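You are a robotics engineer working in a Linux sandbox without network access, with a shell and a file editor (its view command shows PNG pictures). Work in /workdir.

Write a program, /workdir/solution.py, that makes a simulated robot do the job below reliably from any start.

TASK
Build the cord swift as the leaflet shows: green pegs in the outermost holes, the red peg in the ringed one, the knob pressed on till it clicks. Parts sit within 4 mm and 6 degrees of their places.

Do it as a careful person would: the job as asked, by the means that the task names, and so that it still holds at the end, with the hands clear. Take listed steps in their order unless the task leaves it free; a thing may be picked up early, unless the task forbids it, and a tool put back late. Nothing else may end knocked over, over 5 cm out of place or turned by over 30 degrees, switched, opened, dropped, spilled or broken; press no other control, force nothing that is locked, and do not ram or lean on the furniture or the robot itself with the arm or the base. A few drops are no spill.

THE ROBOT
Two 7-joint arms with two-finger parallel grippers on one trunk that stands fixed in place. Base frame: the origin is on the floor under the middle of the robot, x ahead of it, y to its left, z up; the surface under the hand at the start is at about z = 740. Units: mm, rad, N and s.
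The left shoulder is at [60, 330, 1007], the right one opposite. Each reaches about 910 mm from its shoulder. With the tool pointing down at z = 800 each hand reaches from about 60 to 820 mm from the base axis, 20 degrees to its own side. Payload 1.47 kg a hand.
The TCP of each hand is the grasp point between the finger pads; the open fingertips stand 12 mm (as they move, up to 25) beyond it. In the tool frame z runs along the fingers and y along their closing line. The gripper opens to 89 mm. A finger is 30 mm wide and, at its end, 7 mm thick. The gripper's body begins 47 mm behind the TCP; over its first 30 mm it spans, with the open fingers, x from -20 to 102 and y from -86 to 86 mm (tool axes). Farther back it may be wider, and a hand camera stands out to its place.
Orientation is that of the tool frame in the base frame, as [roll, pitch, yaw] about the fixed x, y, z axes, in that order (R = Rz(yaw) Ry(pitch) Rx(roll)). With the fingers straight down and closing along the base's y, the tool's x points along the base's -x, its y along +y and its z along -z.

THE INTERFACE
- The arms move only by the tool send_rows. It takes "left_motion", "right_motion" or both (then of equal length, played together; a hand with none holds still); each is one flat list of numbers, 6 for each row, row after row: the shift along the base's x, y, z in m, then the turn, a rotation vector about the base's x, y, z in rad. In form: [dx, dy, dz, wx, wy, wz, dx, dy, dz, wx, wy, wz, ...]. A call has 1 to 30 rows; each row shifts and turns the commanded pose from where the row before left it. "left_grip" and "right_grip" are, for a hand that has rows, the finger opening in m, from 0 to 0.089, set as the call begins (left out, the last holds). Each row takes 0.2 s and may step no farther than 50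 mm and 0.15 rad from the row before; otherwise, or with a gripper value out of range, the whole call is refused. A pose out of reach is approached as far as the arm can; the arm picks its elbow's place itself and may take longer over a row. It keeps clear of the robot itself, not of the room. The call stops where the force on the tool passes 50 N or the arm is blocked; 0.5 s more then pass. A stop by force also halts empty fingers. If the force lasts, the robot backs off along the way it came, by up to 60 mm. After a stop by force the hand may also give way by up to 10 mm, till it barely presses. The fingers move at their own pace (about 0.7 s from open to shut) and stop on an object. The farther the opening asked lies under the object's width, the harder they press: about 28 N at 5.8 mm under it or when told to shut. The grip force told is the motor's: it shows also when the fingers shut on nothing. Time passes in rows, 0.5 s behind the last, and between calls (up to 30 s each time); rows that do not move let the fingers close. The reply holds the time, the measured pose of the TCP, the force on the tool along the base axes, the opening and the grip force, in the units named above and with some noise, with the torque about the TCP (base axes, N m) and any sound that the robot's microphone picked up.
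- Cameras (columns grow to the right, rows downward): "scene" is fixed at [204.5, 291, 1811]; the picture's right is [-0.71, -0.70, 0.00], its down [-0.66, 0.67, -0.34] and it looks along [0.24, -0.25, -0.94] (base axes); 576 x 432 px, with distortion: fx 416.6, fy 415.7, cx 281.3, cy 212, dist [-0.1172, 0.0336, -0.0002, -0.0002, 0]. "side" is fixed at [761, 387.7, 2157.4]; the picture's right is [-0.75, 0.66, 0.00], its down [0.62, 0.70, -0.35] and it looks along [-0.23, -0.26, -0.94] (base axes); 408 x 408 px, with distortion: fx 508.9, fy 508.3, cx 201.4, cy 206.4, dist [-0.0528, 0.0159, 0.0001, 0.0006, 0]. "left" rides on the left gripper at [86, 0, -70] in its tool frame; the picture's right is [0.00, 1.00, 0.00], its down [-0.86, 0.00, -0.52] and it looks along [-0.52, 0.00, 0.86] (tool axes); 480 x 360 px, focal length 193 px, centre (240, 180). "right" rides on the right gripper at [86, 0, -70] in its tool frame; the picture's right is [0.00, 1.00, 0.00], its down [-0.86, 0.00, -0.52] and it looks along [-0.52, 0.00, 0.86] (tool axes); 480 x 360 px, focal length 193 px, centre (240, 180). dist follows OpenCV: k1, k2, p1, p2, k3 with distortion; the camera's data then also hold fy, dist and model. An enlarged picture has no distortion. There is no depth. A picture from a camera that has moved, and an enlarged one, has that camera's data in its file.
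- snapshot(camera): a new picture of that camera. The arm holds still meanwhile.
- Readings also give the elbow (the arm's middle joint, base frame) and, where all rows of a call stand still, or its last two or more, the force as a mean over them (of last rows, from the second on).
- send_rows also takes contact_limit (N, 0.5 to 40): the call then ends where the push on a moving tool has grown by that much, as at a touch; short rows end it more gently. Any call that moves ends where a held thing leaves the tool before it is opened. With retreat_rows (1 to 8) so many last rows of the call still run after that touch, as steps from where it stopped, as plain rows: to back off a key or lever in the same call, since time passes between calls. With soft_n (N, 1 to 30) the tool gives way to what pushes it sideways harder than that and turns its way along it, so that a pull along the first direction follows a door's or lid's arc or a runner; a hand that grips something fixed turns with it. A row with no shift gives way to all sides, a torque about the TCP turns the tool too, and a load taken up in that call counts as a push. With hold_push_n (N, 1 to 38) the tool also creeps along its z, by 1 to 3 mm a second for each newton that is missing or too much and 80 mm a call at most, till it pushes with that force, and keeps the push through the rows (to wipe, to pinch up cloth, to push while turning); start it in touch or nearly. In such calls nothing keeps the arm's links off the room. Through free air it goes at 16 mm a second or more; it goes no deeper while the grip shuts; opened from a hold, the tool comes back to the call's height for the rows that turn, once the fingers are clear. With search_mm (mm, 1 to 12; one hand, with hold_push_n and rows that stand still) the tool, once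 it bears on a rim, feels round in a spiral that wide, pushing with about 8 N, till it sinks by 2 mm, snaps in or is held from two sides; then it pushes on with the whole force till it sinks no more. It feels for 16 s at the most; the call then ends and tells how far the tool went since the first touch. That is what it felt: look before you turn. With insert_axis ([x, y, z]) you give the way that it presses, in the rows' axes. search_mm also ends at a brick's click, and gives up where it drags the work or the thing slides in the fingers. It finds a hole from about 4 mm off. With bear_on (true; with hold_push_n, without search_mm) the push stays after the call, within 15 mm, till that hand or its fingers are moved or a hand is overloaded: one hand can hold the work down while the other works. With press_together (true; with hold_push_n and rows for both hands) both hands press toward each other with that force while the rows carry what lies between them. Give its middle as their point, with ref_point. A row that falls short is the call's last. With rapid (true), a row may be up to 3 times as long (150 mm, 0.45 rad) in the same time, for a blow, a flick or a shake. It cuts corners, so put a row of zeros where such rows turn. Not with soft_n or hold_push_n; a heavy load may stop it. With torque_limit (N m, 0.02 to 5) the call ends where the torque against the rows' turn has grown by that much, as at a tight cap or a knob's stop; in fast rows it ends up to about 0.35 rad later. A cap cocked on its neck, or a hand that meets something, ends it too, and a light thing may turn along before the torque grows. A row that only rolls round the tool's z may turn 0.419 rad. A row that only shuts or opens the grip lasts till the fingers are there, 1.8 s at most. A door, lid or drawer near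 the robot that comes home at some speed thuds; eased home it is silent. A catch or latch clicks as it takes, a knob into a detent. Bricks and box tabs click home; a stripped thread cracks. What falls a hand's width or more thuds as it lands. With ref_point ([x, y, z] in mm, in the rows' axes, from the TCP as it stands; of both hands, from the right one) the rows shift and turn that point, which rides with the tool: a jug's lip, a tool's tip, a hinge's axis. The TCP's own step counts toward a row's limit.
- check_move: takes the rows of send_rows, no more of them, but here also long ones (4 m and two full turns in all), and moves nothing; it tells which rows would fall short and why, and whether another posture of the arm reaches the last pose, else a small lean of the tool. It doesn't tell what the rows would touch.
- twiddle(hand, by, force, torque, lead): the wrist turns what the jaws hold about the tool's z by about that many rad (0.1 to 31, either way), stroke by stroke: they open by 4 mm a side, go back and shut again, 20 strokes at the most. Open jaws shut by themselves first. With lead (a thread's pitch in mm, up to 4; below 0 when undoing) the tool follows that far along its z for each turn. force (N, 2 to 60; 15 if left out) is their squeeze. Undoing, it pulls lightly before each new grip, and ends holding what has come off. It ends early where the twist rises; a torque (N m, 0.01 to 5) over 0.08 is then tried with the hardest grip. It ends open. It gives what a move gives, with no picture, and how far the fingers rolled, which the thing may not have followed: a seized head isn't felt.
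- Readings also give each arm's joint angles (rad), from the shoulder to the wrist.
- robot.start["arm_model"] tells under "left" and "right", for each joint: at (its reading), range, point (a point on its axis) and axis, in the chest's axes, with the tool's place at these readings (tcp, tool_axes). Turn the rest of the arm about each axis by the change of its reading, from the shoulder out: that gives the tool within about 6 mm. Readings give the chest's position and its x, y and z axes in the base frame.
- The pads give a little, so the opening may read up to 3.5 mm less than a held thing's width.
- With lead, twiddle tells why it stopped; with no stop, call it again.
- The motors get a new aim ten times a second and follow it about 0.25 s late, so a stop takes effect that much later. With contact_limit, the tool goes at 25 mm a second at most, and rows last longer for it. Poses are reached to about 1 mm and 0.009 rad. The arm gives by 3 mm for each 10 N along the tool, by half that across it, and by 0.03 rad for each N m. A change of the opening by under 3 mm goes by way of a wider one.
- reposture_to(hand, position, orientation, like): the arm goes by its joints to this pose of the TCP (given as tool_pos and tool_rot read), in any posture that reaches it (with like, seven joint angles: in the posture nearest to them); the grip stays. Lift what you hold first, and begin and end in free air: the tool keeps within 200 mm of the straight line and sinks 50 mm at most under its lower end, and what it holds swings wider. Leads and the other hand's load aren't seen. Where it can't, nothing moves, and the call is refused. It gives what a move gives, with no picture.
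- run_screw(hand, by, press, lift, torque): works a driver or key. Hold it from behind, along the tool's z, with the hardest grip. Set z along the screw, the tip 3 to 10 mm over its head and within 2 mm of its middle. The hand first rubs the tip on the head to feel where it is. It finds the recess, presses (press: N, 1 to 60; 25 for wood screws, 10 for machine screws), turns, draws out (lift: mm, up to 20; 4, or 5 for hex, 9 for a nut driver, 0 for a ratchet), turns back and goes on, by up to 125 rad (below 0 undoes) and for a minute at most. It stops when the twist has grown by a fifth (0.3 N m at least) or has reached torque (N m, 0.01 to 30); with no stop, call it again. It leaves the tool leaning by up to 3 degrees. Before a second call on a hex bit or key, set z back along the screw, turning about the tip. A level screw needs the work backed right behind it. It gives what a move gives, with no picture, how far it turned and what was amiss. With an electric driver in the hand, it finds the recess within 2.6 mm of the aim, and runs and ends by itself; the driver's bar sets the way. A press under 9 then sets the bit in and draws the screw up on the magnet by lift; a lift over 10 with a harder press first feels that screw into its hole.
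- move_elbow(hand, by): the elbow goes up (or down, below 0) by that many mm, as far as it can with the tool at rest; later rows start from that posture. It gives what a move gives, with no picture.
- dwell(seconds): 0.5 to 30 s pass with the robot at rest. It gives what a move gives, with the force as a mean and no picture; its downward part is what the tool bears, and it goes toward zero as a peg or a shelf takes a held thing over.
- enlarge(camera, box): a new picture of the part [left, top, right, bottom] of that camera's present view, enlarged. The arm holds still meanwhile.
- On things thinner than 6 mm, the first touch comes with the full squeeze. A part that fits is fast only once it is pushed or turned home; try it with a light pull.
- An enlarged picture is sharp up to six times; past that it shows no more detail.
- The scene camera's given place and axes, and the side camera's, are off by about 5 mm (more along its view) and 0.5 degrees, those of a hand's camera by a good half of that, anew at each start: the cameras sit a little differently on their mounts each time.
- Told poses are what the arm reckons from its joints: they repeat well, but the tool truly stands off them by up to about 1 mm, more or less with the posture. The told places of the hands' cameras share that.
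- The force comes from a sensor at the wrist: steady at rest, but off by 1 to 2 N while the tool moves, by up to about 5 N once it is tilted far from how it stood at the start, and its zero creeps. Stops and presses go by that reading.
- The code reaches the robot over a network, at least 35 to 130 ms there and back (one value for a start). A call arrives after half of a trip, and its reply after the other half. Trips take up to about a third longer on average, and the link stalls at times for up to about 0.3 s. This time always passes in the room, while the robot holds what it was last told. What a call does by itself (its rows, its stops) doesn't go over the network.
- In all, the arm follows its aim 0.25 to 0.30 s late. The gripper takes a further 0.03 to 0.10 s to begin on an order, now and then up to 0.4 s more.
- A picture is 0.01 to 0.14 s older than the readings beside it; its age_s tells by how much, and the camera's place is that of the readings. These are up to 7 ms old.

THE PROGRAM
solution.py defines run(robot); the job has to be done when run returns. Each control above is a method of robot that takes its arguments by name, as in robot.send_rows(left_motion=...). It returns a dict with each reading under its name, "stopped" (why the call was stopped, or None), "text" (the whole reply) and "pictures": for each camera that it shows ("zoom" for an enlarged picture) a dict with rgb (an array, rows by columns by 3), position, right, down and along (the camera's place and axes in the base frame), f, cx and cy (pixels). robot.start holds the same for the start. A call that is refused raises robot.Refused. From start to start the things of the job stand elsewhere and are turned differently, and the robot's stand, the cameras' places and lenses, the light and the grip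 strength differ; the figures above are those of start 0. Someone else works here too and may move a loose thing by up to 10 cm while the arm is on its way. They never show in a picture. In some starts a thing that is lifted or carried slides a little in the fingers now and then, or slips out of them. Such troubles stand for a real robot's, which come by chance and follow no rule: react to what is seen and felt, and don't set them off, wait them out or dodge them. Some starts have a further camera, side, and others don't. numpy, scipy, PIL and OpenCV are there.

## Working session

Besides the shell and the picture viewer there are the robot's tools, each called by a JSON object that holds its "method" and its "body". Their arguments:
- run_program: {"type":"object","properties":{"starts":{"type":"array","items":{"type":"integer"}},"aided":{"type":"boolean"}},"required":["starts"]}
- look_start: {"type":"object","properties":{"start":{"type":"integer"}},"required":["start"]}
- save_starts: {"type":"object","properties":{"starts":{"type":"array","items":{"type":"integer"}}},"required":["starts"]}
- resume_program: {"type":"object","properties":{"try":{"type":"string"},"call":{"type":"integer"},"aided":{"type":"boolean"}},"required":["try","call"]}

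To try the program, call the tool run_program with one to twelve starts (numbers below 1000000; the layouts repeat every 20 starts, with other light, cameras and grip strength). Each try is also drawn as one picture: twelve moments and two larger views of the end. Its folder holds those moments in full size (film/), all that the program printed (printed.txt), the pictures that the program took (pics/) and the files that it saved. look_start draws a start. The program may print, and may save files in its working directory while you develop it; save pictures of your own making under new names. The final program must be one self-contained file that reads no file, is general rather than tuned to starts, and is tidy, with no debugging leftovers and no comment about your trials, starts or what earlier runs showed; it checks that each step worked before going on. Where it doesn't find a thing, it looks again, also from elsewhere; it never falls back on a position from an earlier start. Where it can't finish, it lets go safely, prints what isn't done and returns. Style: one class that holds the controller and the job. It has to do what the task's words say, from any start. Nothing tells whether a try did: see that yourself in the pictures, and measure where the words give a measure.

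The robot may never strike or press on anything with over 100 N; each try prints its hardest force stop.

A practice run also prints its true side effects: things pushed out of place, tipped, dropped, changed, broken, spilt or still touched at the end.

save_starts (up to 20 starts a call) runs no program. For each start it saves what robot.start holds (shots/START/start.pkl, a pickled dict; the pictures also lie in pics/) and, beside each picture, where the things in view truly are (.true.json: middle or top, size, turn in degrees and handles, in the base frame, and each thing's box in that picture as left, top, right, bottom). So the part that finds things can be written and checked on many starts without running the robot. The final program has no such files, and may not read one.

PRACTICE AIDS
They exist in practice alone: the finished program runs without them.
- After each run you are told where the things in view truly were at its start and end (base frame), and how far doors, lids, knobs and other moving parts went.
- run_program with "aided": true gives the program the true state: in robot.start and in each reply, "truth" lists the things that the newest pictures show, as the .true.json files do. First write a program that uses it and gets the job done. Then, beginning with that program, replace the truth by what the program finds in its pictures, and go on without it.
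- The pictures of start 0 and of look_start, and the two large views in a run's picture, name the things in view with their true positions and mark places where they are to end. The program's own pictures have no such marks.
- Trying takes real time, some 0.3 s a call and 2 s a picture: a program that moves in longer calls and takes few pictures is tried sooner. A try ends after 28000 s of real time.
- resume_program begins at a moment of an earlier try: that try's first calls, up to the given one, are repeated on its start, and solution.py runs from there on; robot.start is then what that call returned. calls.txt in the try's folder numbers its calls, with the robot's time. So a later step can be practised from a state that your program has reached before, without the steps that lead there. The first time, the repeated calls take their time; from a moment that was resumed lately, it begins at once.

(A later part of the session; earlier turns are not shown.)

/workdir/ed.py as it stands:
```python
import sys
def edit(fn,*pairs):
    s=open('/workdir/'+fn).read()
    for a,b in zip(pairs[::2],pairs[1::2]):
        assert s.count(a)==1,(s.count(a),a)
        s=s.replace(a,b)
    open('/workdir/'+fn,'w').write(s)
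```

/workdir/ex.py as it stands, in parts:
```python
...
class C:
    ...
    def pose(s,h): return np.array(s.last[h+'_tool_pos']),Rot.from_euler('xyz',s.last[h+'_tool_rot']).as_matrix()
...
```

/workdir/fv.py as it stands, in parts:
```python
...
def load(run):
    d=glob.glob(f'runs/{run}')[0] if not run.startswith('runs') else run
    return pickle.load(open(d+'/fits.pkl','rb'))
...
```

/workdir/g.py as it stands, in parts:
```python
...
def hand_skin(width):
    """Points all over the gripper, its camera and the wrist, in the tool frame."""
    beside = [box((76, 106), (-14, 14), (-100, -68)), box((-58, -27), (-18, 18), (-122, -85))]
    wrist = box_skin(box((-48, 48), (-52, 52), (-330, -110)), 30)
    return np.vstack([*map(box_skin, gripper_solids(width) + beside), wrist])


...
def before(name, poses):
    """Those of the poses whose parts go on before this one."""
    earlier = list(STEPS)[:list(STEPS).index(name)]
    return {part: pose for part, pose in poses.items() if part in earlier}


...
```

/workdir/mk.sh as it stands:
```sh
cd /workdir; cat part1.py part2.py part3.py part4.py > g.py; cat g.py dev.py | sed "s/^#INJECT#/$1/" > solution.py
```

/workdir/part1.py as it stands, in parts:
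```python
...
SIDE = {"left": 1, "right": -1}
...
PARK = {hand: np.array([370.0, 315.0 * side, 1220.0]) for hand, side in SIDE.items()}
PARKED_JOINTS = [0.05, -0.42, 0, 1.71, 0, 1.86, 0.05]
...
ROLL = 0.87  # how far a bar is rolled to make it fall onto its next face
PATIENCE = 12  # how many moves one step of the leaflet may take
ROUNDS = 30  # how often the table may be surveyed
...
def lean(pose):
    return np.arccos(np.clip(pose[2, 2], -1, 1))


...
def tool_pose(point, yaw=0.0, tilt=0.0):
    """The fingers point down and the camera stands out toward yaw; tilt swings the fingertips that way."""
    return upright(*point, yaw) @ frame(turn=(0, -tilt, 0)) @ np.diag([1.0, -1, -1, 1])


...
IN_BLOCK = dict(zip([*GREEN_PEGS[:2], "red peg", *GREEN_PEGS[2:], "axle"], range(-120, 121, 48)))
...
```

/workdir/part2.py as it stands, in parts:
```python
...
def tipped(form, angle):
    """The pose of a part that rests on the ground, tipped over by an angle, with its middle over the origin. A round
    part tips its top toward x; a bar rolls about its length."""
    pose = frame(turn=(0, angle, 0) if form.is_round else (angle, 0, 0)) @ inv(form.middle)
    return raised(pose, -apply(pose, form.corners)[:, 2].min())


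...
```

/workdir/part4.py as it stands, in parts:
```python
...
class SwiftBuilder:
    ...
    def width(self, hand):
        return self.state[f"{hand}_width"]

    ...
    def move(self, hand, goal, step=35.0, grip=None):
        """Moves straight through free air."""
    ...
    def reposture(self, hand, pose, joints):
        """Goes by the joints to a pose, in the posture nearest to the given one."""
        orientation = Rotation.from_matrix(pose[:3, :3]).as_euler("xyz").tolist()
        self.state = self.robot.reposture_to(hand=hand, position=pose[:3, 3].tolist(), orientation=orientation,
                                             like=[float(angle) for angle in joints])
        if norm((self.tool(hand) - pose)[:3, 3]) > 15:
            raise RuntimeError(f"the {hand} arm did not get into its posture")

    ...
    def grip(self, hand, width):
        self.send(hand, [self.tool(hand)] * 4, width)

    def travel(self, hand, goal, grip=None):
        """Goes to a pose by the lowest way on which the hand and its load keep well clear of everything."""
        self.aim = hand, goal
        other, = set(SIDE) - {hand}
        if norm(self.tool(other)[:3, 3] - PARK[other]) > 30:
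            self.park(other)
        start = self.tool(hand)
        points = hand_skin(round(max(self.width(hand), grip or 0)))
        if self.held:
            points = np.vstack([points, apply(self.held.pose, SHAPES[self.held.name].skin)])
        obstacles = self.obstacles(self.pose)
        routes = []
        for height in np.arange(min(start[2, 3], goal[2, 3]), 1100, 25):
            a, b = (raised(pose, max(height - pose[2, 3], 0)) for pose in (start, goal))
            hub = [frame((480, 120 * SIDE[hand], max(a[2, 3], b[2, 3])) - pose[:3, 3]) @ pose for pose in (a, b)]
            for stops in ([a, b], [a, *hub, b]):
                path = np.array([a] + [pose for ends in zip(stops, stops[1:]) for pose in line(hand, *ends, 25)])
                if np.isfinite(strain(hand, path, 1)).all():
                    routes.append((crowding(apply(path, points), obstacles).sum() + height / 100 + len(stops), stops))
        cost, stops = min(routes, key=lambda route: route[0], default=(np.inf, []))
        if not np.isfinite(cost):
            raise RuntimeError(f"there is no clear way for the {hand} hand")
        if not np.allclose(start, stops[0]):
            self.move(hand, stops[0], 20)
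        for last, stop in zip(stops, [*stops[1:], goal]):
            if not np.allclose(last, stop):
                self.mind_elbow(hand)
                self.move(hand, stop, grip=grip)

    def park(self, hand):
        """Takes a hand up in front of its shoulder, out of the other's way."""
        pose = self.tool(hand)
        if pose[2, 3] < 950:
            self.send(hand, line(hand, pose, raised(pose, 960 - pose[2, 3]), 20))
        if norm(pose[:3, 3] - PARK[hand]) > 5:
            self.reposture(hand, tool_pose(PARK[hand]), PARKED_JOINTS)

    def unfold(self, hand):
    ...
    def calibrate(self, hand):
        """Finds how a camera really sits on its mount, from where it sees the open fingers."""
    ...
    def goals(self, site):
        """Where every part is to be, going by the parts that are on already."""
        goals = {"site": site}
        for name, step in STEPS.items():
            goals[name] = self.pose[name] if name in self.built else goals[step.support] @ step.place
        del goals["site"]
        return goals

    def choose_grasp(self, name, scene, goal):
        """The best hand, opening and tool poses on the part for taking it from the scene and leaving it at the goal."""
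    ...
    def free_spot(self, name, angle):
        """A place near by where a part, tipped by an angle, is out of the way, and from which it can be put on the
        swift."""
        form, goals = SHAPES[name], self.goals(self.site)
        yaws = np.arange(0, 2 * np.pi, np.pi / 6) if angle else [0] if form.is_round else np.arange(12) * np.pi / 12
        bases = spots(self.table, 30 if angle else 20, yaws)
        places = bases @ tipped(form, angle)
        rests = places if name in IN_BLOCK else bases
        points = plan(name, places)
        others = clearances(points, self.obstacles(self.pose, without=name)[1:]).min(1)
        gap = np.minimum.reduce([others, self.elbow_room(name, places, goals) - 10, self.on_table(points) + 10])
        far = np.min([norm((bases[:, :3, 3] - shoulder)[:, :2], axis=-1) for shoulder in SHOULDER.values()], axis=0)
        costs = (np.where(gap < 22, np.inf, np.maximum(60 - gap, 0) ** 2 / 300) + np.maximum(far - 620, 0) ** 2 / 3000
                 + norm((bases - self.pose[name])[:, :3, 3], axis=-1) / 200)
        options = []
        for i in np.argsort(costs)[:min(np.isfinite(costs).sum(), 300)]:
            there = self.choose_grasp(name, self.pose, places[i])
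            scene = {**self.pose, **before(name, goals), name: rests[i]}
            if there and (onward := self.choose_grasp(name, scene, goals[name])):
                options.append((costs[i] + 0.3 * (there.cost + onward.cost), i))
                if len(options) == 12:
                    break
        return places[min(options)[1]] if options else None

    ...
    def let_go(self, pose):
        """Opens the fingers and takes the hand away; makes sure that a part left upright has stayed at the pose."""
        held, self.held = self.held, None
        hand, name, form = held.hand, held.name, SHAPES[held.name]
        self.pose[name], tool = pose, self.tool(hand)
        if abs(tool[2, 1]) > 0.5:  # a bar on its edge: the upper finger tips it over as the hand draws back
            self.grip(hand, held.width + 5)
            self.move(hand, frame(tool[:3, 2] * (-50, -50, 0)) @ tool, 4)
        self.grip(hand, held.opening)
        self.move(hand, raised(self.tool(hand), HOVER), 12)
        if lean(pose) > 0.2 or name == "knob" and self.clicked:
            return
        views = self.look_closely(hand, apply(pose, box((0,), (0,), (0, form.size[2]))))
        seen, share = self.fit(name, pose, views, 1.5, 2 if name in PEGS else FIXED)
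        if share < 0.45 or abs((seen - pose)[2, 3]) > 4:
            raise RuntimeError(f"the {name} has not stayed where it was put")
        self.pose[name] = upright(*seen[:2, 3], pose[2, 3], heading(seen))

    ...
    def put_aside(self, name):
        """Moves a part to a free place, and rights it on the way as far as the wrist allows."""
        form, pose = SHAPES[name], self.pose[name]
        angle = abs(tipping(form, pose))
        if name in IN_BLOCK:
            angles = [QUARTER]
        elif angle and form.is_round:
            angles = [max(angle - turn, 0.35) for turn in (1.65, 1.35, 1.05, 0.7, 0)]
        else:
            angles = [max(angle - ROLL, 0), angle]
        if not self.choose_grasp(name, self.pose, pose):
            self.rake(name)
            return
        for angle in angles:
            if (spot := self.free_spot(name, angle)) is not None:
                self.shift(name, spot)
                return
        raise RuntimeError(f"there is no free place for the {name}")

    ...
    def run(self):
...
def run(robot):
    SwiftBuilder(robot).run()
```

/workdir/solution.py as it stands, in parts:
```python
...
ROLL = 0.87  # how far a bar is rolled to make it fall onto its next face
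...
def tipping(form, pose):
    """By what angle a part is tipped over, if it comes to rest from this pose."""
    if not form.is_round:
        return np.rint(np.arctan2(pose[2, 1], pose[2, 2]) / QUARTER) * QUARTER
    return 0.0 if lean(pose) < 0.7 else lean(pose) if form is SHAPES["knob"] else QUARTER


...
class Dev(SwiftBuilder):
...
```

```bash
cd /workdir && cat part2.py; cat dev.py; cat x2.py; cat sm.sh lg.sh; ls runs
```

```text
# ---------------------------------------------------------------- finding things on the table

CELL = 3.0
CELLS = np.dstack(np.meshgrid(np.arange(150, 1250, CELL), np.arange(-750, 750, CELL), indexing="ij"))


def silhouette(view, pose, solids):
    mask = np.zeros(view.rgb.shape[:2], np.uint8)
    for solid in solids:
        cv2.fillConvexPoly(mask, np.rint(hull(view, solid, pose)[1]).astype(np.int32), 1)
    return mask


def colours(view):
    """For each colour, how well every pixel matches it; and which pixels the gripper leaves free."""
    if view.colours is None:
        free = np.float32(~np.any([silhouette(view, *cover) for cover in view.covers], axis=0))
        free = cv2.erode(free, np.ones((7, 7)), borderType=cv2.BORDER_CONSTANT, borderValue=0)
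        rgb = cv2.GaussianBlur(view.rgb, (0, 0), 0.6) + 4
        ahead = rgb[(free > 0) & ((np.indices(free.shape)[0] < view.centre[1]) | (view.focal > 250))]
        blue = ahead[:, 2] / ahead[:, 0]
        r, g, b = np.moveaxis(np.log(rgb / np.median(ahead[blue > 0.87 * np.percentile(blue, 92)], axis=0)), -1, 0)
        features = np.dstack([r - b, r - g, (r + g + b) / 3])
        # Steel has no colour of its own; it shows as a light streak where it mirrors the ceiling.
        grey = rgb.mean(2).clip(0, 255)
        streak = np.log(grey / cv2.medianBlur(np.uint8(grey), 2 * round(view.focal / 24) + 1))
        view.colours = {"free": free, "steel": (streak / 0.35).clip(0, 1) * free}
        for name, ranges in COLOURS.items():
            low, high = np.float32(ranges).T
            inside = np.minimum(features - low, high - features) / np.float32([0.15, 0.08, 0.15])
            view.colours[name] = (inside.min(2) + 1).clip(0, 1) * free
    return view.colours


def sample(view, image, points):
    return cv2.remap(image, project(view, points)[0].astype(np.float32), None, cv2.INTER_LINEAR)


def from_above(views, colour, height):
    """A map of where a colour lies at a height. Any view that sees the table through a cell clears it."""
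    cells = np.dstack([CELLS, np.full(CELLS.shape[:2], height)])
    layers = [sample(view, np.dstack([colours(view)[name] for name in (colour, "free", "table")]), cells)
              for view in views]
    match, free, table = np.moveaxis(np.array(layers), -1, 0)
    return table.max(0) if colour == "table" else match.sum(0) / (free.sum(0) + 0.01) * (1 - table.max(0))


def footprint(pose, size, margin):
    """The cells of the map within a margin of a rectangle."""
    local = (CELLS - pose[:2, 3]) @ upright(yaw=heading(pose))[:2, :2]
    return (np.abs(local) < np.asarray(size[:2]) / 2 + margin).all(-1)


def patches(evidence, size, is_round, count):
    """The places where a patch of that length and width stands out most from its surroundings, with their scores."""
    reach = np.ceil((np.hypot(*size[:2]) / 2 + 12) / CELL)
    offsets = np.dstack(np.mgrid[-reach:reach + 1, -reach:reach + 1]) * CELL
    yaws = [0] if is_round else np.arange(0, np.pi, 14 / size[0]) - np.pi / 2
    scores = []
    for yaw in yaws:
        along, across = np.moveaxis(np.abs(offsets @ upright(yaw=yaw)[:2, :2]), -1, 0)
        if is_round:
            along = across = np.hypot(along, across)
        along, across = along - size[0] / 2, across - size[1] / 2
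        inside, sides, ends = (along < 0) & (across < 0), np.abs(across - 6) < 4, np.abs(along - 7) < 5
        if not is_round:
            sides, ends = sides & (along < 0), ends & (across < 0)
        kernel = inside / inside.sum() - 0.5 * sides / sides.sum() - 0.5 * ends / ends.sum()
        scores.append(cv2.filter2D(evidence, -1, kernel, borderType=cv2.BORDER_CONSTANT))
    best, turn = np.max(scores, axis=0), np.argmax(scores, axis=0)
    found = []
    for _ in range(count):
        cell = np.unravel_index(np.argmax(best), best.shape)
        found.append((upright(*CELLS[cell], TABLE, yaws[turn[cell]]), best[cell]))
        best[footprint(found[-1][0], size, 8)] = 0
    return found


# ---------------------------------------------------------------- finding a part that lies anyhow

def tipped(form, angle):
    """The pose of a part that rests on the ground, tipped over by an angle, with its middle over the origin. A round
    part tips its top toward x; a bar rolls about its length."""
    pose = frame(turn=(0, angle, 0) if form.is_round else (angle, 0, 0)) @ inv(form.middle)
    return raised(pose, -apply(pose, form.corners)[:, 2].min())


def tipping(form, pose):
    """By what angle a part is tipped over, if it comes to rest from this pose."""
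    if not form.is_round:
        return np.rint(np.arctan2(pose[2, 1], pose[2, 2]) / QUARTER) * QUARTER
    return 0.0 if lean(pose) < 0.7 else lean(pose) if form is SHAPES["knob"] else QUARTER


def levelled(form, pose):
    """The same pose with the part turned about its own axis till it is tipped in no other way than it can rest."""
    x, y, z = pose[2, :3]
    turn = (0, 0, np.arctan2(-y, -x)) if form.is_round else (tipping(form, pose) - np.arctan2(y, z), 0, 0)
    return pose @ form.middle @ frame(turn=turn) @ inv(form.middle)


def stance(form, pose):
    """The frame under the middle of a part, whether it stands or lies; it is level if the part rests flat."""
    angle = tipping(form, pose)
    return levelled(form, pose) @ inv(tipped(form, angle)) if angle else pose


def askew(form, pose):
    base = stance(form, pose)
    return lean(base) > 0.01 or abs(base[2, 3] - TABLE) > 1


def rested(form, pose):
    """The nearest pose in which a part rests flat on the table."""
    if angle := tipping(form, pose):
        return upright(*(pose @ form.middle)[:2, 3], TABLE, heading(stance(form, pose))) @ tipped(form, angle)
    return upright(*(pose @ upright(z=form.size[2]))[:2, 3], TABLE, heading(pose))


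def lookalikes(name, pose):
    """The poses in which a part fills about the same room as in this one."""
    form = SHAPES[name]
    middle = levelled(form, pose) @ form.middle
    if not form.is_round:
        middles = [raised(middle, height) @ frame(turn=(roll * QUARTER, 0, 0))
                   for height, roll in product((0, 10, 20), range(4))]
    elif name in IN_BLOCK:
        middles = [middle, middle @ frame(turn=(0, np.pi, 0))]
    else:
        turns = [] if name == "knob" else lathe((0.6, 0), (1.3, 0), corners=5)
        middles = [frame(middle[:3, 3], turn) for turn in [(0, 0, 0), *turns]]
    return [middle @ inv(form.middle) for middle in middles]


def hole_up(pose, views):
    """The pose of the knob at about this place, if its hole shows as a dark spot; otherwise None."""
    form = SHAPES["knob"]
    poses = np.array([upright(*(pose @ form.middle)[:2, 3], TABLE, yaw) @ tipped(form, angle)
                      for yaw, angle in product(np.arange(0, 2 * np.pi, 0.1), np.arange(1.3, np.pi, 0.1))])
    points = apply(poses, lathe((1.5, 0), (8, 0), corners=8))
    votes, voters = 0, 1
    for view in views:
        rays = view.pose[:3, 3] - poses[:, :3, 3]
        hole, face = np.split(sample(view, view.rgb[..., 0] * colours(view)["free"], points), 2, axis=1)
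        facing = (-(rays * poses[:, :3, 2]).sum(1) > 0.4 * norm(rays, axis=1)) & (face.min(1) > 0)
        votes += facing * np.maximum(1 - hole.mean(1) / (face.min(1) + 1), 0)
        voters += facing
    return poses[np.argmax(votes / voters)] if (votes / voters).max() > 0.15 else None


def traces(view, colour, table, things):
    """Three layers: where a view shows a colour, where that can't come from the room or the things (pairs of shape
    and pose), and how high the things rise that may hide something."""
    match = colours(view)[colour]
    pixels = np.dstack(np.indices(match.shape)[::-1])
    eye = inv(table.pose) @ view.pose
    rays = np.dstack([(pixels - view.centre) / view.focal, np.ones(match.shape)]) @ eye[:3, :3].T
    ground = eye[:2, 3] + rays[..., :2] * eye[2, 3] / np.maximum(-rays[..., 2:], 0.01)
    telling = colours(view)["free"] * ((np.abs(ground) < table.size / 2 - 8).all(-1) | (colour in ("green", "red")))
    tops = np.zeros_like(match)
    for form, pose in things:
        mask = silhouette(view, pose, form.solids) > 0
        alike = colour in (form.colour, "steel") or match[mask].sum() > 0.2 * mask.sum()
        printed = form is SHAPES["leaflet"]
        margin = round(view.focal / (40 if alike and printed else 150))
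        mask = cv2.dilate(np.uint8(mask), np.ones((2 * margin + 1,) * 2)) > 0
        telling[mask] *= not (alike or printed)
        tops[mask] = np.maximum(tops[mask], apply(pose, form.corners)[:, 2].max())
    return np.dstack([cv2.GaussianBlur(match, (0, 0), view.focal / 300), telling, tops])


def hunt(form, views, table, things, places):
    """From poses scattered round some places, climbs to the one in which a shape best covers the traces of its
    colour; low poses are the likelier ones. Returns it with its score."""
    random = np.random.default_rng(0)
    images = [traces(view, form.colour, table, things) for view in views]
    body = (form.skin - form.middle[:3, 3]) * (1 - np.minimum(0.35, 9 / form.size))
    body = body[random.permutation(len(body))[:40]]
    dull = (body[:, 2] < 25) & (form.colour == "steel")  # upright steel shines only at its top

    def score(poses):
        points = apply(poses, body)
        showing = np.where(dull, 1 - poses[:, 2, 2:3] ** 2, 1)
        showing /= showing.mean(1, keepdims=True)
        votes, voters = 0, 1.5
        for view, image in zip(views, images):
            match, telling, top = np.moveaxis(sample(view, image, points), -1, 0)
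            weight = showing * telling * np.maximum(match, points[..., 2] > top)
            votes, voters = votes + (weight * match**2).mean(1), voters + weight.mean(1)
        sunk = np.maximum(TABLE - points[..., 2].min(1), 0)
        return votes / voters * np.exp((TABLE - poses[:, 2, 3]) / 300 - sunk / 10)

    total = 30000
    lying, propped = random.random((2, total)) < 0.5
    pitch = lying * form.is_round * np.pi / 2 + propped * random.normal(0, 40 / form.size.max(), total)
    poses = frame(places[random.integers(len(places), size=total)] + random.normal(0, (15, 15, 0), (total, 3)),
                  Rotation.from_euler("yz", np.c_[pitch, random.uniform(0, 2 * np.pi, total)]).as_rotvec())
    poses[:, 2, 3] += np.abs(poses[:, 2, :3]) @ form.size / 2 + propped * np.abs(random.normal(0, 30, total))
    scores = np.concatenate([score(some) for some in np.split(poses, 10)])
    for kept, spread in zip(np.geomspace(800, 100, 90).astype(int), np.geomspace(10, 1, 90)):
        best = np.argsort(-scores)[:kept]
        poses, scores = poses[best], scores[best]
        steps = random.normal(0, spread, (kept, 6)) * (random.random((kept, 6)) < 0.5)
        trial = poses @ frame(steps[:, :3], steps[:, 3:] * 2 / form.size.max())
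        tried = score(trial)
        poses[tried > scores], scores = trial[tried > scores], np.maximum(tried, scores)
    return poses[np.argmax(scores)] @ inv(form.middle), scores.max()


# ======================= DEV =======================
import pickle, time, traceback
INJECT={}   # name -> probability
#INJECT#
np.set_printoptions(precision=2, suppress=True, linewidth=220)
QUIET=False; LOG=open('log.txt','w'); FITS=[]; VIEWS=[]; SNAPS=[]
def log(*a): print(*a,file=LOG,flush=True)
NAMES={'pale swift foot':'pale foot','dark swift foot':'dark foot','pale swift arm':'pale arm','dark swift arm':'dark arm','white spacer':'spacer','brass collar':'collar','steel axle':'axle','yellow ball knob':'knob','short red peg':'red peg','peg block':'block','long green peg':'green'}
_fit=fit_outline
def fit_outline(form,pose,basis,sigma,views,covers,*a,**k):
    t=time.process_time(); r=_fit(form,pose,basis,sigma,views,covers,*a,**k); Q,q=r[:2]
    if QUIET: return r
    name=next((n for n,f in SHAPES.items() if f is form),'other')
    D=inv(basis)@Q@inv(pose)@basis
    log(f'    fit#{len(FITS)} {name} q={q:.2f} d={D[:3,3].round(1)} r={np.degrees(Rotation.from_matrix(D[:3,:3]).as_rotvec()).round(1)} mid={(Q@form.middle)[:3,3].round(1)} yaw={np.degrees(heading(Q)):.1f} lean={np.degrees(lean(Q)):.0f}')
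    FITS.append(dict(name=name,form=form if name=='other' else None,pose=pose,basis=basis,sigma=sigma,views=[(v.id,list(v.covers)) for v in views],covers=covers,out=Q,share=q))
    return r
_hunt=hunt
def hunt(form,*a,**k):
    r=p,s=_hunt(form,*a,**k); log('    hunt',(p@form.middle)[:3,3].round().tolist(),round(np.degrees(lean(p))),round(float(s),2)); return r
class Spy:
    def __init__(s,robot): s.r=robot; s.n=0; s.start=robot.start; s.Refused=robot.Refused; s.truth=None; s.ey=0
    def __getattr__(s,name):
        def call(**k):
            r=getattr(s.r,name)(**k); s.n+=1
            if 'truth' in r: s.truth=r['truth']
            if 'left_elbow' in r: s.ey=max(s.ey,r['left_elbow'][1]*(s.n>20))
            extra=[l for l in r['text'].split('\n') if l and not l.startswith(('clock','left','right','chest','truth','stopped in','stops so','picture','camera'))] if name not in('snapshot','enlarge') else []
            if extra: log('    TEXT',s.n,extra)
            if 'leant' in r['text']: print('LEANT',s.n)
            return r
        return call
class Dev(SwiftBuilder):
    rng=None; doom=None; dropped=Counter()
    def st(s,h): return f"#{s.robot.n} t={s.state['clock']} {h[0]} p={s.tool(h)[:3,3]} F={np.array(s.state[h+'_ft_force'])} w={s.width(h)}"
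    def truths(s,n,near=None):
        for t in s.robot.truth or []:
            if NAMES.get(t['name'],'?') in n and (n[0]!='g' or (t['tilt']>8 if near is None else norm(np.array(t['centre'][:2])-near)<30)): log('    truth',t['name'],t['centre'],t['yaw'],t['tilt'],t['foot_top_z'])
    def look(s,h,part=None):
        v=super().look(h,part); v.id=len(VIEWS)
        VIEWS.append(dict(jpg=cv2.imencode('.png',v.rgb.astype('u1'))[1],pose=v.pose,focal=v.focal,centre=v.centre,covers=list(v.covers),call=s.robot.n,truth=s.robot.truth,hand=h))
        n=getattr(s,'now',None)
        if n and part is None and s.tool(h)[2,3]<1050: s.truths(n,s.tool(h)[:2,3])
        return v
    def send(s,h,path,grip=None,**k):
        if s.held and s.doom is not None and 'contact_limit' not in k and len(path)>1:
            if s.doom<len(path):
                cut=int(s.doom)+1; s.doom=None; s.dropped[s.held.name]+=1; held,s.held=s.held,None; super().send(h,path[:cut])
                log('INJECT drop',held.name,s.st(h)); super().send(h,[s.tool(h)]*2,held.opening); super().send(h,[raised(s.tool(h),2)]*2); s.held=None
                raise RuntimeError(f'the {held.name} has slipped (injected)')
            s.doom-=len(path)
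        try: ok=super().send(h,path,grip,**k)
        except RuntimeError: log('  ',s.st(h),s.state['stopped']); raise
        e=s.tool(h)-path[-1]; el=np.array(s.state[h+'_elbow'])-SHOULDER[h]; b=bearing(h,s.tool(h))
        side=-el[0]*np.sin(b)+el[1]*np.cos(b)
        if 'hold_push_n' in k or not ok or grip==0 or abs(side)>150 or (k and len(path)>2 and s.held) or (s.held and len(path) in(3,10) and np.allclose(path[-1],path[0],atol=3)): log('  ',s.st(h),k or '',f'e={e[:3,3]}','' if ok else 'STOP '+str(s.state['stopped']).replace('stopped in ','').replace('the force on the tool changed by as much as','')[:(70 if 'contact_limit' not in k else 6)],f'ELBOW {side:.0f} {s.state[h+"_elbow"]}' if abs(side)>150 else '')
        return ok
    def mind_elbow(s,h):
        n=s.robot.n; e=s.state[h+'_elbow']; t=s.state['clock']; T=s.tool(h); super().mind_elbow(h)
        if s.robot.n>n and (norm((s.tool(h)-T)[:3,3])>2 or s.state['stopped'] or s.state['clock']-t>2.5): log('    elbow',h[0],T[:3,3].round(),e,'->',s.state[h+'_elbow'],round(s.state['clock']-t,1),(s.tool(h)-T)[:3,3],s.state['stopped'])
    def grab(s,n,g):
        s.now=n; T=s.pose[n]@g.take
        log('TAKE',n,s.st(g.hand),f'cost {g.cost:.1f} tilt {np.arcsin(T[2,0]):.2f} yaw {tool_yaw(T):.2f} open {g.opening} at {g.take[:3,3].round()}')
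        r=super().grab(n,g)
        s.rng=s.rng or np.random.default_rng(int(abs(s.mount['left'][0,3])*1e6))
        p=INJECT.get(n.rstrip(' 1234'),0)
        s.doom=s.rng.uniform(1,22) if r and not s.dropped[n] and s.rng.random()<p else None
        return r
    def leave(s,*a,**k):
        log('LEAVE',s.held.name,f'#{s.robot.n}',a[1:]); return super().leave(*a,**k)
    def survey(s,*a,**k):
        s.now=None; log('SURVEY',f'#{s.robot.n}'); r=super().survey(*a,**k); log('  missing',[n for n in SHAPES if n not in s.pose])
        SNAPS.append(dict(tag='survey',table=s.table,pose=dict(s.pose),built=list(s.built),site=s.site,view=len(VIEWS),call=s.robot.n)); return r
    def search(s,n,views):
        log('SEARCH',n,f'#{s.robot.n} snap {len(SNAPS)}'); SNAPS.append(dict(tag=n,table=s.table,pose=dict(s.pose),built=list(s.built),site=s.site,view=len(VIEWS),views=[v.id for v in views],call=s.robot.n))
        super().search(n,views); s.truths(n)
        if n in s.pose: Q=s.pose[n]; log('  FOUND',n,(Q@SHAPES[n].middle)[:3,3],Q[:3,2],round(np.degrees(lean(Q))))
        else: log('  NOTFOUND',n)
    def advance(s,n):
        try: return super().advance(n)
        except RuntimeError as e: log('TROUBLE',repr(e),f'#{s.robot.n}'); raise
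    def work(s):
        try: return super().work()
        except RuntimeError: raise
        except Exception: log('BUG',traceback.format_exc()); raise
    def presence(s,n,p,v):
        global QUIET; QUIET=True; r=super().presence(n,p,v); QUIET=False; log('    presence',n,round(r,2),round(v[0].focal)); return r
    def fit_anyhow(s,*a):
        global QUIET; QUIET=True; r=super().fit_anyhow(*a); QUIET=False; return r
    def press(s,goal):
        r=super().press(goal)
        if s.held.name=='knob': log('    knob pressed',r,s.clicked,(s.tool(s.held.hand)-goal)[:3,3])
        return r
def run(robot):
    B=Dev(Spy(robot)); t=time.time()
    try: B.run()
    except Exception: log(traceback.format_exc()); print(traceback.format_exc()[-300:])
    finally:
        log('END',len(B.built),round(time.time()-t),round(time.process_time()),B.state['clock'],'wallgap',B.table and round(B.table.pose[1,3]+B.table.size[1]/2-B.robot.ey),'MB',__import__('resource').getrusage(0).ru_maxrss//1000)
        for t in B.robot.truth or []: log('  final',t['name'],t['centre'],t['yaw'],t['tilt'],t['foot_top_z'])
        pickle.dump((VIEWS,FITS,SNAPS),open('fits.pkl','wb'))
# dev experiment: wind parts up into tumbled poses, then let the program right them
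def run(robot):
    B=Dev(Spy(robot)); t=time.time()
    def right(n):
        B.handled.add(n); B.pose.pop(n,None); B.stand_clear(); B.survey(); B.choose_site()
        for _ in range(6):
            if n not in B.pose or not tipping(SHAPES[n],B.pose[n]): break
            log('RIGHTING',n,round(np.degrees(tipping(SHAPES[n],B.pose[n])))); B.put_aside(n)
        B.truths(n); log('RIGHTED',n,n in B.pose and round(np.degrees(lean(B.pose[n]))))
    def wind(n,angles):
        form=SHAPES[n]; global grasps; real=grasps
        for a in angles:
            if not tipping(form,B.pose[n]): grasps=lambda name,angle: real(name,angle or 1e-6)
            try:
                spot=None; pl=B.choose_grasp
                spot=B.free_spot2(n,a); log('WIND',n,a)
                g=B.choose_grasp(n,B.pose,spot)
            finally: grasps=real
            B.grab(n,g); P=spot@g.leave@inv(g.take); B.leave(P); B.truths(n)
            log('WOUND',n,len(VIEWS),len(SNAPS),P[:3,2].round(2),(P@form.middle)[:3,3].round(1)); B.find_again(n,g.hand)
            if form.is_round and lean(B.pose[n])>1.3: break
            if form.is_round: B.pose[n]=levelled(form,P)
    def free_spot2(n,a):
        real=B.goals; pl=B.choose_grasp
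        B.choose_grasp=lambda name,scene,goal: pl(name,scene,goal) if scene is B.pose else SimpleNamespace(cost=0)
        try: return B.free_spot(n,a)
        finally: del B.choose_grasp
    B.free_spot2=free_spot2
    try:
        for hand in SIDE: B.unfold(hand); B.calibrate(hand); B.park(hand)
        B.survey(); B.choose_site()
        rng=np.random.default_rng(int(abs(B.mount['left'][0,3])*1e6))
        bar=['pale foot','dark foot','pale arm','dark arm'][rng.integers(4)]
        for n,angles in ((bar,[ROLL,QUARTER+ROLL]),('knob',[1.2,2.3])):
            try: wind(n,angles); right(n)
            except Exception: log('EXC',traceback.format_exc()); B.stand_clear(); B.survey(); B.choose_site()
    except Exception: log(traceback.format_exc()); print(traceback.format_exc()[-300:])
    finally:
        log('END',len(B.built),round(time.time()-t),round(time.process_time()),B.state['clock'])
        pickle.dump((VIEWS,FITS,SNAPS),open('fits.pkl','wb'))
# compact summary: sm.sh RUN START [n]
grep  "truth\|WOUND\|FOUND\|^[A-Za-z]*Error\|RIGHT\|presence\|TROUBLE\|INJECT\|BUG\|RAKE" runs/$1_start$2/log.txt | sed 's/ t=[0-9.]*//; s/truth [a-z ]* \([a-z]*\) \[/T [/; s/\.0\b//g; s/ \[[0-9]*, [0-9]*\]$//; s/presence [a-z ]*/p/; s/  */ /g; s/WOUND \([a-z ]*\) [0-9].*/WOUND \1/; s/ \([0-9]*\)$/ \1/' | uniq | cut -c1-90 | head -${3:-80} | tr '\n' '|' | sed 's/RIGHTING/\nRIGHTING/g; s/WOUND/\nWOUND/g; s/RIGHTED/\nRIGHTED/g; s/TROUBLE/\nTROUBLE/g; s/INJECT/\nINJECT/g'; echo
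# lg.sh RUN START from-pattern [lines]
awk -v p="$3" 'index($0,p){f=1} f' runs/$1_start$2/log.txt | head -${4:-30} | sed "s/{.contact_limit.: \([0-9.]*\)}/L\1/; s/{.hold_push_n.*}/PUSH/; s/(right hand)://; s/(left hand)://; s/  */ /g; s/\[ /[/g; s/ t=[0-9.]*//; s/ w=/ w/; s/ r=\[[^]]*\] STOP/ STOP/" | cut -c1-${5:-140}
002_start1
003_start0
004_start0
005_start0
006_start1
007_start1
008_start0
008_start13
008_start16
008_start19
008_start5
008_start6
008_start7
008_start8
009_start1
010_start1
010_start10
010_start11
010_start12
010_start14
010_start15
010_start17
010_start18
010_start2
010_start3
010_start4
010_start9
011_start15
012_start5
013_start5
014_start0
014_start1
014_start10
014_start11
014_start12
014_start13
014_start2
014_start3
014_start4
014_start7
014_start8
014_start9
015_start12
015_start15
015_start16
015_start17
015_start18
015_start19
015_start6
015_start8
016_start0
016_start1
016_start10
016_start11
016_start2
016_start3
016_start4
016_start5
016_start7
016_start9
017_start18
018_start18
023_start100
023_start109
023_start116
023_start126
023_start185
023_start187
023_start25
023_start47
024_start201
024_start202
024_start203
024_start204
024_start208
024_start210
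024_start213
024_start214
025_start300
025_start301
025_start302
025_start303
025_start304
025_start305
025_start306
025_start307
026_start308
026_start309
026_start310
026_start311
026_start312
026_start313
027_start314
027_start315
027_start316
027_start317
027_start318
027_start319
```

```bash
cd /workdir && grep -n "Error\|Refused\|refused" runs/027_start*/log.txt runs/026_start*/log.txt | cut -c1-250
```

```text
runs/027_start314/log.txt:235:    raise RuntimeError(f"there is no clear way for the {hand} hand")
runs/027_start314/log.txt:236:RuntimeError: there is no clear way for the right hand
runs/027_start315/log.txt:57:TypeError: 'NoneType' object is not subscriptable
runs/027_start316/log.txt:58:TypeError: 'NoneType' object is not subscriptable
runs/027_start317/log.txt:62:    raise Refused(got["refused"])
runs/027_start317/log.txt:63:Refused: it found no way there; nothing moved
runs/027_start318/log.txt:56:TypeError: 'NoneType' object is not subscriptable
runs/027_start319/log.txt:119:TypeError: 'NoneType' object is not subscriptable
runs/026_start308/log.txt:113:    raise RuntimeError(f"the {name} is not where it was")
runs/026_start308/log.txt:114:RuntimeError: the knob is not where it was
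runs/026_start308/log.txt:154:ValueError: matmul: Input operand 0 does not have enough dimensions (has 0, gufunc core with signature (n?,k),(k,m?)->(n?,m?) requires 1)
runs/026_start309/log.txt:74:    raise RuntimeError(f"the {name} is not where it was")
runs/026_start309/log.txt:75:RuntimeError: the knob is not where it was
runs/026_start309/log.txt:114:ValueError: matmul: Input operand 0 does not have enough dimensions (has 0, gufunc core with signature (n?,k),(k,m?)->(n?,m?) requires 1)
runs/026_start310/log.txt:74:    raise RuntimeError(f"the {name} is not where it was")
runs/026_start310/log.txt:75:RuntimeError: the knob is not where it was
runs/026_start310/log.txt:115:ValueError: matmul: Input operand 0 does not have enough dimensions (has 0, gufunc core with signature (n?,k),(k,m?)->(n?,m?) requires 1)
runs/026_start311/log.txt:74:    raise RuntimeError(f"the {name} is not where it was")
runs/026_start311/log.txt:75:RuntimeError: the knob is not where it was
runs/026_start311/log.txt:114:ValueError: matmul: Input operand 0 does not have enough dimensions (has 0, gufunc core with signature (n?,k),(k,m?)->(n?,m?) requires 1)
runs/026_start312/log.txt:74:    raise RuntimeError(f"the {name} is not where it was")
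runs/026_start312/log.txt:75:RuntimeError: the knob is not where it was
runs/026_start312/log.txt:115:ValueError: matmul: Input operand 0 does not have enough dimensions (has 0, gufunc core with signature (n?,k),(k,m?)->(n?,m?) requires 1)
runs/026_start313/log.txt:131:    raise RuntimeError(f"the {name} has slipped out of the fingers")
runs/026_start313/log.txt:132:RuntimeError: the knob has slipped out of the fingers
runs/026_start313/log.txt:173:ValueError: matmul: Input operand 0 does not have enough dimensions (has 0, gufunc core with signature (n?,k),(k,m?)->(n?,m?) requires 1)
```

```bash
cd /workdir && mkdir -p old/v5 && cp part?.py old/v5/ && python3 - <<'EOF'
from ed import edit
edit('part4.py',
'''        points = hand_skin(round(max(self.width(hand), grip or 0)))
''','''        points = hand_skin(round(self.width(hand) if grip is None else grip))
''',
'''        if norm(pose[:3, 3] - PARK[hand]) > 5:
            self.reposture(hand, tool_pose(PARK[hand]), PARKED_JOINTS)
''','''        if norm(pose[:3, 3] - PARK[hand]) < 5:
            return
        try:
            self.reposture(hand, tool_pose(PARK[hand]), PARKED_JOINTS)
        except self.robot.Refused:
            self.move(hand, tool_pose((480, 200 * SIDE[hand], 1080)))
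            self.reposture(hand, tool_pose(PARK[hand]), PARKED_JOINTS)
''',
'''        """A place near by where a part, tipped by an angle, is out of the way, and from which it can be put on the
        swift."""
''','''        """A place near by where a part, tipped by an angle, is out of the way, and from which it can be put on the
        swift, or else be righted."""
''',
'''        rests = places if name in IN_BLOCK else bases
''','''        stays_tipped = form.is_round and angle > TOPPLE
''',
'''            scene = {**self.pose, **before(name, goals), name: rests[i]}
            if there and (onward := self.choose_grasp(name, scene, goals[name])):
''','''            scene = {**self.pose, **before(name, goals), name: places[i] if stays_tipped else bases[i]}
            then = bases[i] @ tipped(form, 0.55) if stays_tipped and name not in IN_BLOCK else goals[name]
            if there and (onward := self.choose_grasp(name, scene, then)):
''',
'''            angles = [max(angle - turn, 0.35) for turn in (1.65, 1.35, 1.05, 0.7, 0)]
''','''            angles = [rest for rest in (0.35, 0.5, 0.6) if angle - rest < 1.75] + [min(angle, 2.0)]
''',
'''self.grip(hand, held.width + 5)''','''self.grip(hand, held.width + 3)''')
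edit('part1.py','''PATIENCE = 12''','''TOPPLE = 0.7  # how far a round part may lean and still fall back onto its underside
PATIENCE = 12''')
edit('part2.py','''lean(pose) < 0.7 else''','''lean(pose) < TOPPLE else''')
EOF
cat t8.py; sh mk.sh; time python3 t8.py 1 5 2>&1 | tail -30
```

```text
# dry run of righting
from t7 import *
import sys
class D2(Dry):
    def find_again(s,n,h):
        f=SHAPES[n]; p=s.pose[n]; s.park(h)
        if f.is_round: s.pose[n]=rested(f,p)
        else: s.pose[n]=rested(f,p@f.middle@frame(turn=(-.3*np.sign(p[2,1]),0,0))@inv(f.middle))
        s.out+=f'->{np.degrees(lean(s.pose[n])):.0f}'
    def grab(s,n,g):
        s.robot.obj=g.width; s.robot.tag=n; s.out+=f" {n[0]}{n.split()[-1][:2]}:{g.hand[0]}{g.cost:.0f}"; return SwiftBuilder.grab(s,n,g)
import t7; t7.Dry=D2
rng=np.random.default_rng(1)
for n in map(int,sys.argv[1:]):
  for name,a in (('knob',3.0),('knob',1.3),('pale foot',np.pi),('dark arm',np.pi),('pale arm',-QUARTER),('collar',QUARTER),('spacer',QUARTER)):
    B=make(n); f=SHAPES[name]; B.choose_site(); t=time.time()
    B.pose[name]=B.pose[name]@upright(yaw=rng.uniform(0,6.3)*f.is_round)@tipped(f,a)
    try:
        for _ in range(6):
            if tipping(f,B.pose[name]): B.put_aside(name)
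        print(n,name,B.out,f'{time.time()-t:.0f}s',report(B),flush=True)
    except RuntimeError as e: print(n,name,B.out,'FAIL',e,f'{time.time()-t:.0f}s',flush=True)
1 knob  MOVE kkn:l8->115 MOVE kkn:r15->0 12s hands 281 elbow 216(knob row) arms 384 park 97 q3 1.0 q5 1.3 q7 2.3 rp 3 short []
1 knob  MOVE kkn:l8->0 2s hands 336 elbow 146(knob row) arms 471 park 97 q3 1.1 q5 0.2 q7 1.5 rp 1 short []
1 pale foot  MOVE pfo:l7->90 MOVE pfo:l3->0 3s hands 211 elbow 106(pale fo row) arms 377 park 71 q3 1.5 q5 0.9 q7 0.9 rp 3 short []
1 dark arm  MOVE dar:l20->90 MOVE dar:l2->90 MOVE dar:l1->90 MOVE dar:l1->90 MOVE dar:l1->90 MOVE dar:l1->90 13s hands 168 elbow 241(dark ar rp) arms 316 park 97 q3 0.4 q5 1.5 q7 1.0 rp 8 short []
1 pale arm  MOVE par:l4->0 1s hands 354 elbow 228(pale ar row) arms 503 park 97 q3 0.5 q5 0.6 q7 0.6 rp 1 short []
1 collar  MOVE cco:r17->0 16s hands 130 elbow 911(collar row) arms 282 park 97 q3 0.6 q5 0.8 q7 2.0 rp 2 short []
1 spacer  MOVE ssp:l11->0 12s hands 351 elbow 141(spacer row) arms 517 park 97 q3 1.1 q5 0.4 q7 1.8 rp 1 short []
5 knob  MOVE kkn:r7->115 MOVE kkn:r14->0 27s hands 210 elbow 813(knob row) arms 365 park 70 q3 2.1 q5 0.9 q7 2.1 rp 3 short []
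5 knob  MOVE kkn:l6->0 2s hands 118 elbow 146(knob rp) arms 281 park 70 q3 1.1 q5 1.3 q7 2.3 rp 2 short []
5 pale foot  MOVE pfo:l4->90 MOVE pfo:r3->0 2s hands 152 elbow 121(pale fo rp) arms 336 park 70 q3 0.6 q5 1.8 q7 1.0 rp 3 short []
5 dark arm  MOVE dar:r16->90 MOVE dar:r7->0 3s hands 227 elbow 814(dark ar row) arms 419 park 70 q3 0.3 q5 0.9 q7 1.7 rp 2 short []
5 pale arm  MOVE par:l4->0 1s hands 312 elbow 144(pale ar rp) arms 494 park 70 q3 0.2 q5 0.9 q7 0.9 rp 1 short []
5 collar  MOVE cco:r12->0 3s hands 221 elbow 815(collar row) arms 410 park 70 q3 0.8 q5 0.8 q7 1.8 rp 1 short []
5 spacer  MOVE ssp:r5->0 2s hands 312 elbow 811(spacer row) arms 436 park 70 q3 0.6 q5 1.1 q7 2.2 rp 2 short []
real	5m28.871s
user	5m22.774s
sys	0m5.441s
```

```bash
cd /workdir && grep -n "TROUBLE\|INJECT\|FOUND\|END\|SURVEY" runs/024_start203/log.txt | cut -c1-200 | head -30; ls runs/024_start203; ls runs/024_start203/film
```

```text
5:SURVEY #18
72:INJECT drop axle #113 t=187.2 r p=[ 677.3 -133.5  906.8] F=[ 0.  -0.3 -0.7] w=9.9
73:TROUBLE RuntimeError('the axle has slipped (injected)') #115
74:SURVEY #117
102:  FOUND axle [ 678.43 -132.66  783.5 ] [0. 0. 1.] 0
128:INJECT drop spacer #272 t=369.6 r p=[587.  -41.1 926.2] F=[ 0.4 -0.2 -0.7] w=49.3
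130:TROUBLE RuntimeError('the spacer has slipped (injected)') #274
131:SURVEY #276
150:  FOUND spacer [ 434.4  -118.59  750.  ] [-0. -0.  1.] 0
220:INJECT drop knob #419 t=598.1 r p=[ 547.6 -237.1  927.7] F=[ 0.1  0.  -0.6] w=31.6
221:TROUBLE RuntimeError('the knob has slipped (injected)') #421
222:SURVEY #423
233:  FOUND knob [537.89 -61.81 756.39] [ 0. -0.  1.] 0
281:TROUBLE RuntimeError('the green peg 2 is not where it was') #521
282:SURVEY #523
295:  FOUND green peg 2 [ 559.79 -243.57  804.73] [ 0.11 -0.06  0.99] 7
313:INJECT drop green peg 2 #608 t=827.7 r p=[462.3 -84.  915.2] F=[ 0.8 -0.3 -0.6] w=13.9
314:TROUBLE RuntimeError('the green peg 2 has slipped (injected)') #610
315:SURVEY #612
328:  FOUND green peg 2 [462.97 -84.85 850.29] [-0.01 -0.01  1.  ] 1
345:INJECT drop green peg 3 #710 t=942.2 r p=[549.9 -33.8 990.2] F=[ 0.8 -0.4 -0.2] w=13.9
347:TROUBLE RuntimeError('the green peg 3 has slipped (injected)') #712
348:SURVEY #713
362:  FOUND green peg 3 [608.44 -91.49 747.  ] [ 0.7  -0.71 -0.  ] 90
364:TROUBLE RuntimeError('there is no free place for the green peg 3') #757
365:SURVEY #757
380:  FOUND green peg 3 [608.3  -91.47 747.  ] [ 0.7  -0.71 -0.  ] 90
382:TROUBLE RuntimeError('there is no free place for the green peg 3') #827
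383:SURVEY #827
398:  FOUND green peg 3 [608.39 -91.24 747.  ] [ 0.7  -0.71  0.  ] 90
calls.txt
film
film.png
fits.pkl
log.txt
pics
printed.txt
solution.py
00_0s.png
01_76s.png
02_128s.png
03_180s.png
04_296s.png
05_477s.png
06_737s.png
07_959s.png
08_1199s.png
09_1401s.png
10_1738s.png
11_2073s.png
```

```bash
cd /workdir && python3 - <<'EOF'
from ed import edit
edit('part4.py',
'''        stays_tipped = form.is_round and angle > TOPPLE
''','''        rest = tipping(form, tipped(form, angle))
        righted = tipped(form, 0.55 if form.is_round else rest - ROLL)
''',
'''name: places[i] if stays_tipped else bases[i]}
            then = bases[i] @ tipped(form, 0.55) if stays_tipped and name not in IN_BLOCK else goals[name]
''','''name: bases[i] @ tipped(form, rest)}
            then = bases[i] @ righted if rest and name not in IN_BLOCK else goals[name]
''')
EOF
cat > rs.py <<'EOF'
# rs.py RUN_startN SNAPINDEX : builds a resume harness with the state of that snapshot
import sys,pickle,base64,subprocess,types
import numpy as np
subprocess.run(['sh','mk.sh']+sys.argv[3:4])
V,F,S=pickle.load(open(f'runs/{sys.argv[1]}/fits.pkl','rb'))
if sys.argv[2]=='?':
    for i,s in enumerate(S): print(i,s['tag'],s['call'],len(s['built']))
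    sys.exit()
s=S[int(sys.argv[2])]
st=dict(table=(s['table'].pose.tolist(),list(map(float,s['table'].size))),pose={k:v.tolist() for k,v in s['pose'].items()},built=s['built'],site=None if s['site'] is None else s['site'].tolist())
open('solution.py','a').write(f'''
STATE={st!r}
_init=Dev.__init__
def init(s,robot):
    _init(s,robot); s.table=SimpleNamespace(pose=np.array(STATE['table'][0]),size=np.array(STATE['table'][1]))
    s.pose={{k:np.array(v) for k,v in STATE['pose'].items()}}; s.built=list(STATE['built']); s.site=STATE['site'] and np.array(STATE['site'])
    s.clicked='knob' in s.built; s.handled={{{s['tag']!r}}}
    for h in SIDE: s.park(h)
    for h in SIDE: s.calibrate(h); s.park(h)
Dev.__init__=init
''')
print(s['tag'],s['call'],s['built'])
EOF
python3 rs.py 024_start203 '?'
```

```text
0 survey 36 0
1 axle 135 2
2 survey 239 2
3 spacer 294 3
4 survey 320 3
5 knob 441 7
6 survey 467 7
7 green peg 2 567 9
8 survey 593 9
9 green peg 2 656 9
10 survey 682 9
11 green peg 3 731 10
12 survey 757 10
13 green peg 3 801 10
14 survey 827 10
15 green peg 3 871 10
16 survey 897 10
17 green peg 3 941 10
18 survey 967 10
19 knob 1011 9
20 green peg 3 1037 9
21 survey 1063 9
22 green peg 3 1122 10
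23 survey 1148 10
24 green peg 3 1166 10
25 survey 1192 10
26 green peg 3 1210 10
27 survey 1236 10
28 green peg 3 1254 10
29 survey 1280 10
30 green peg 3 1298 10
31 survey 1324 10
32 green peg 3 1342 10
33 survey 1368 10
34 survey 1386 10
35 red peg 1443 11
36 survey 1469 11
37 survey 1541 12
```

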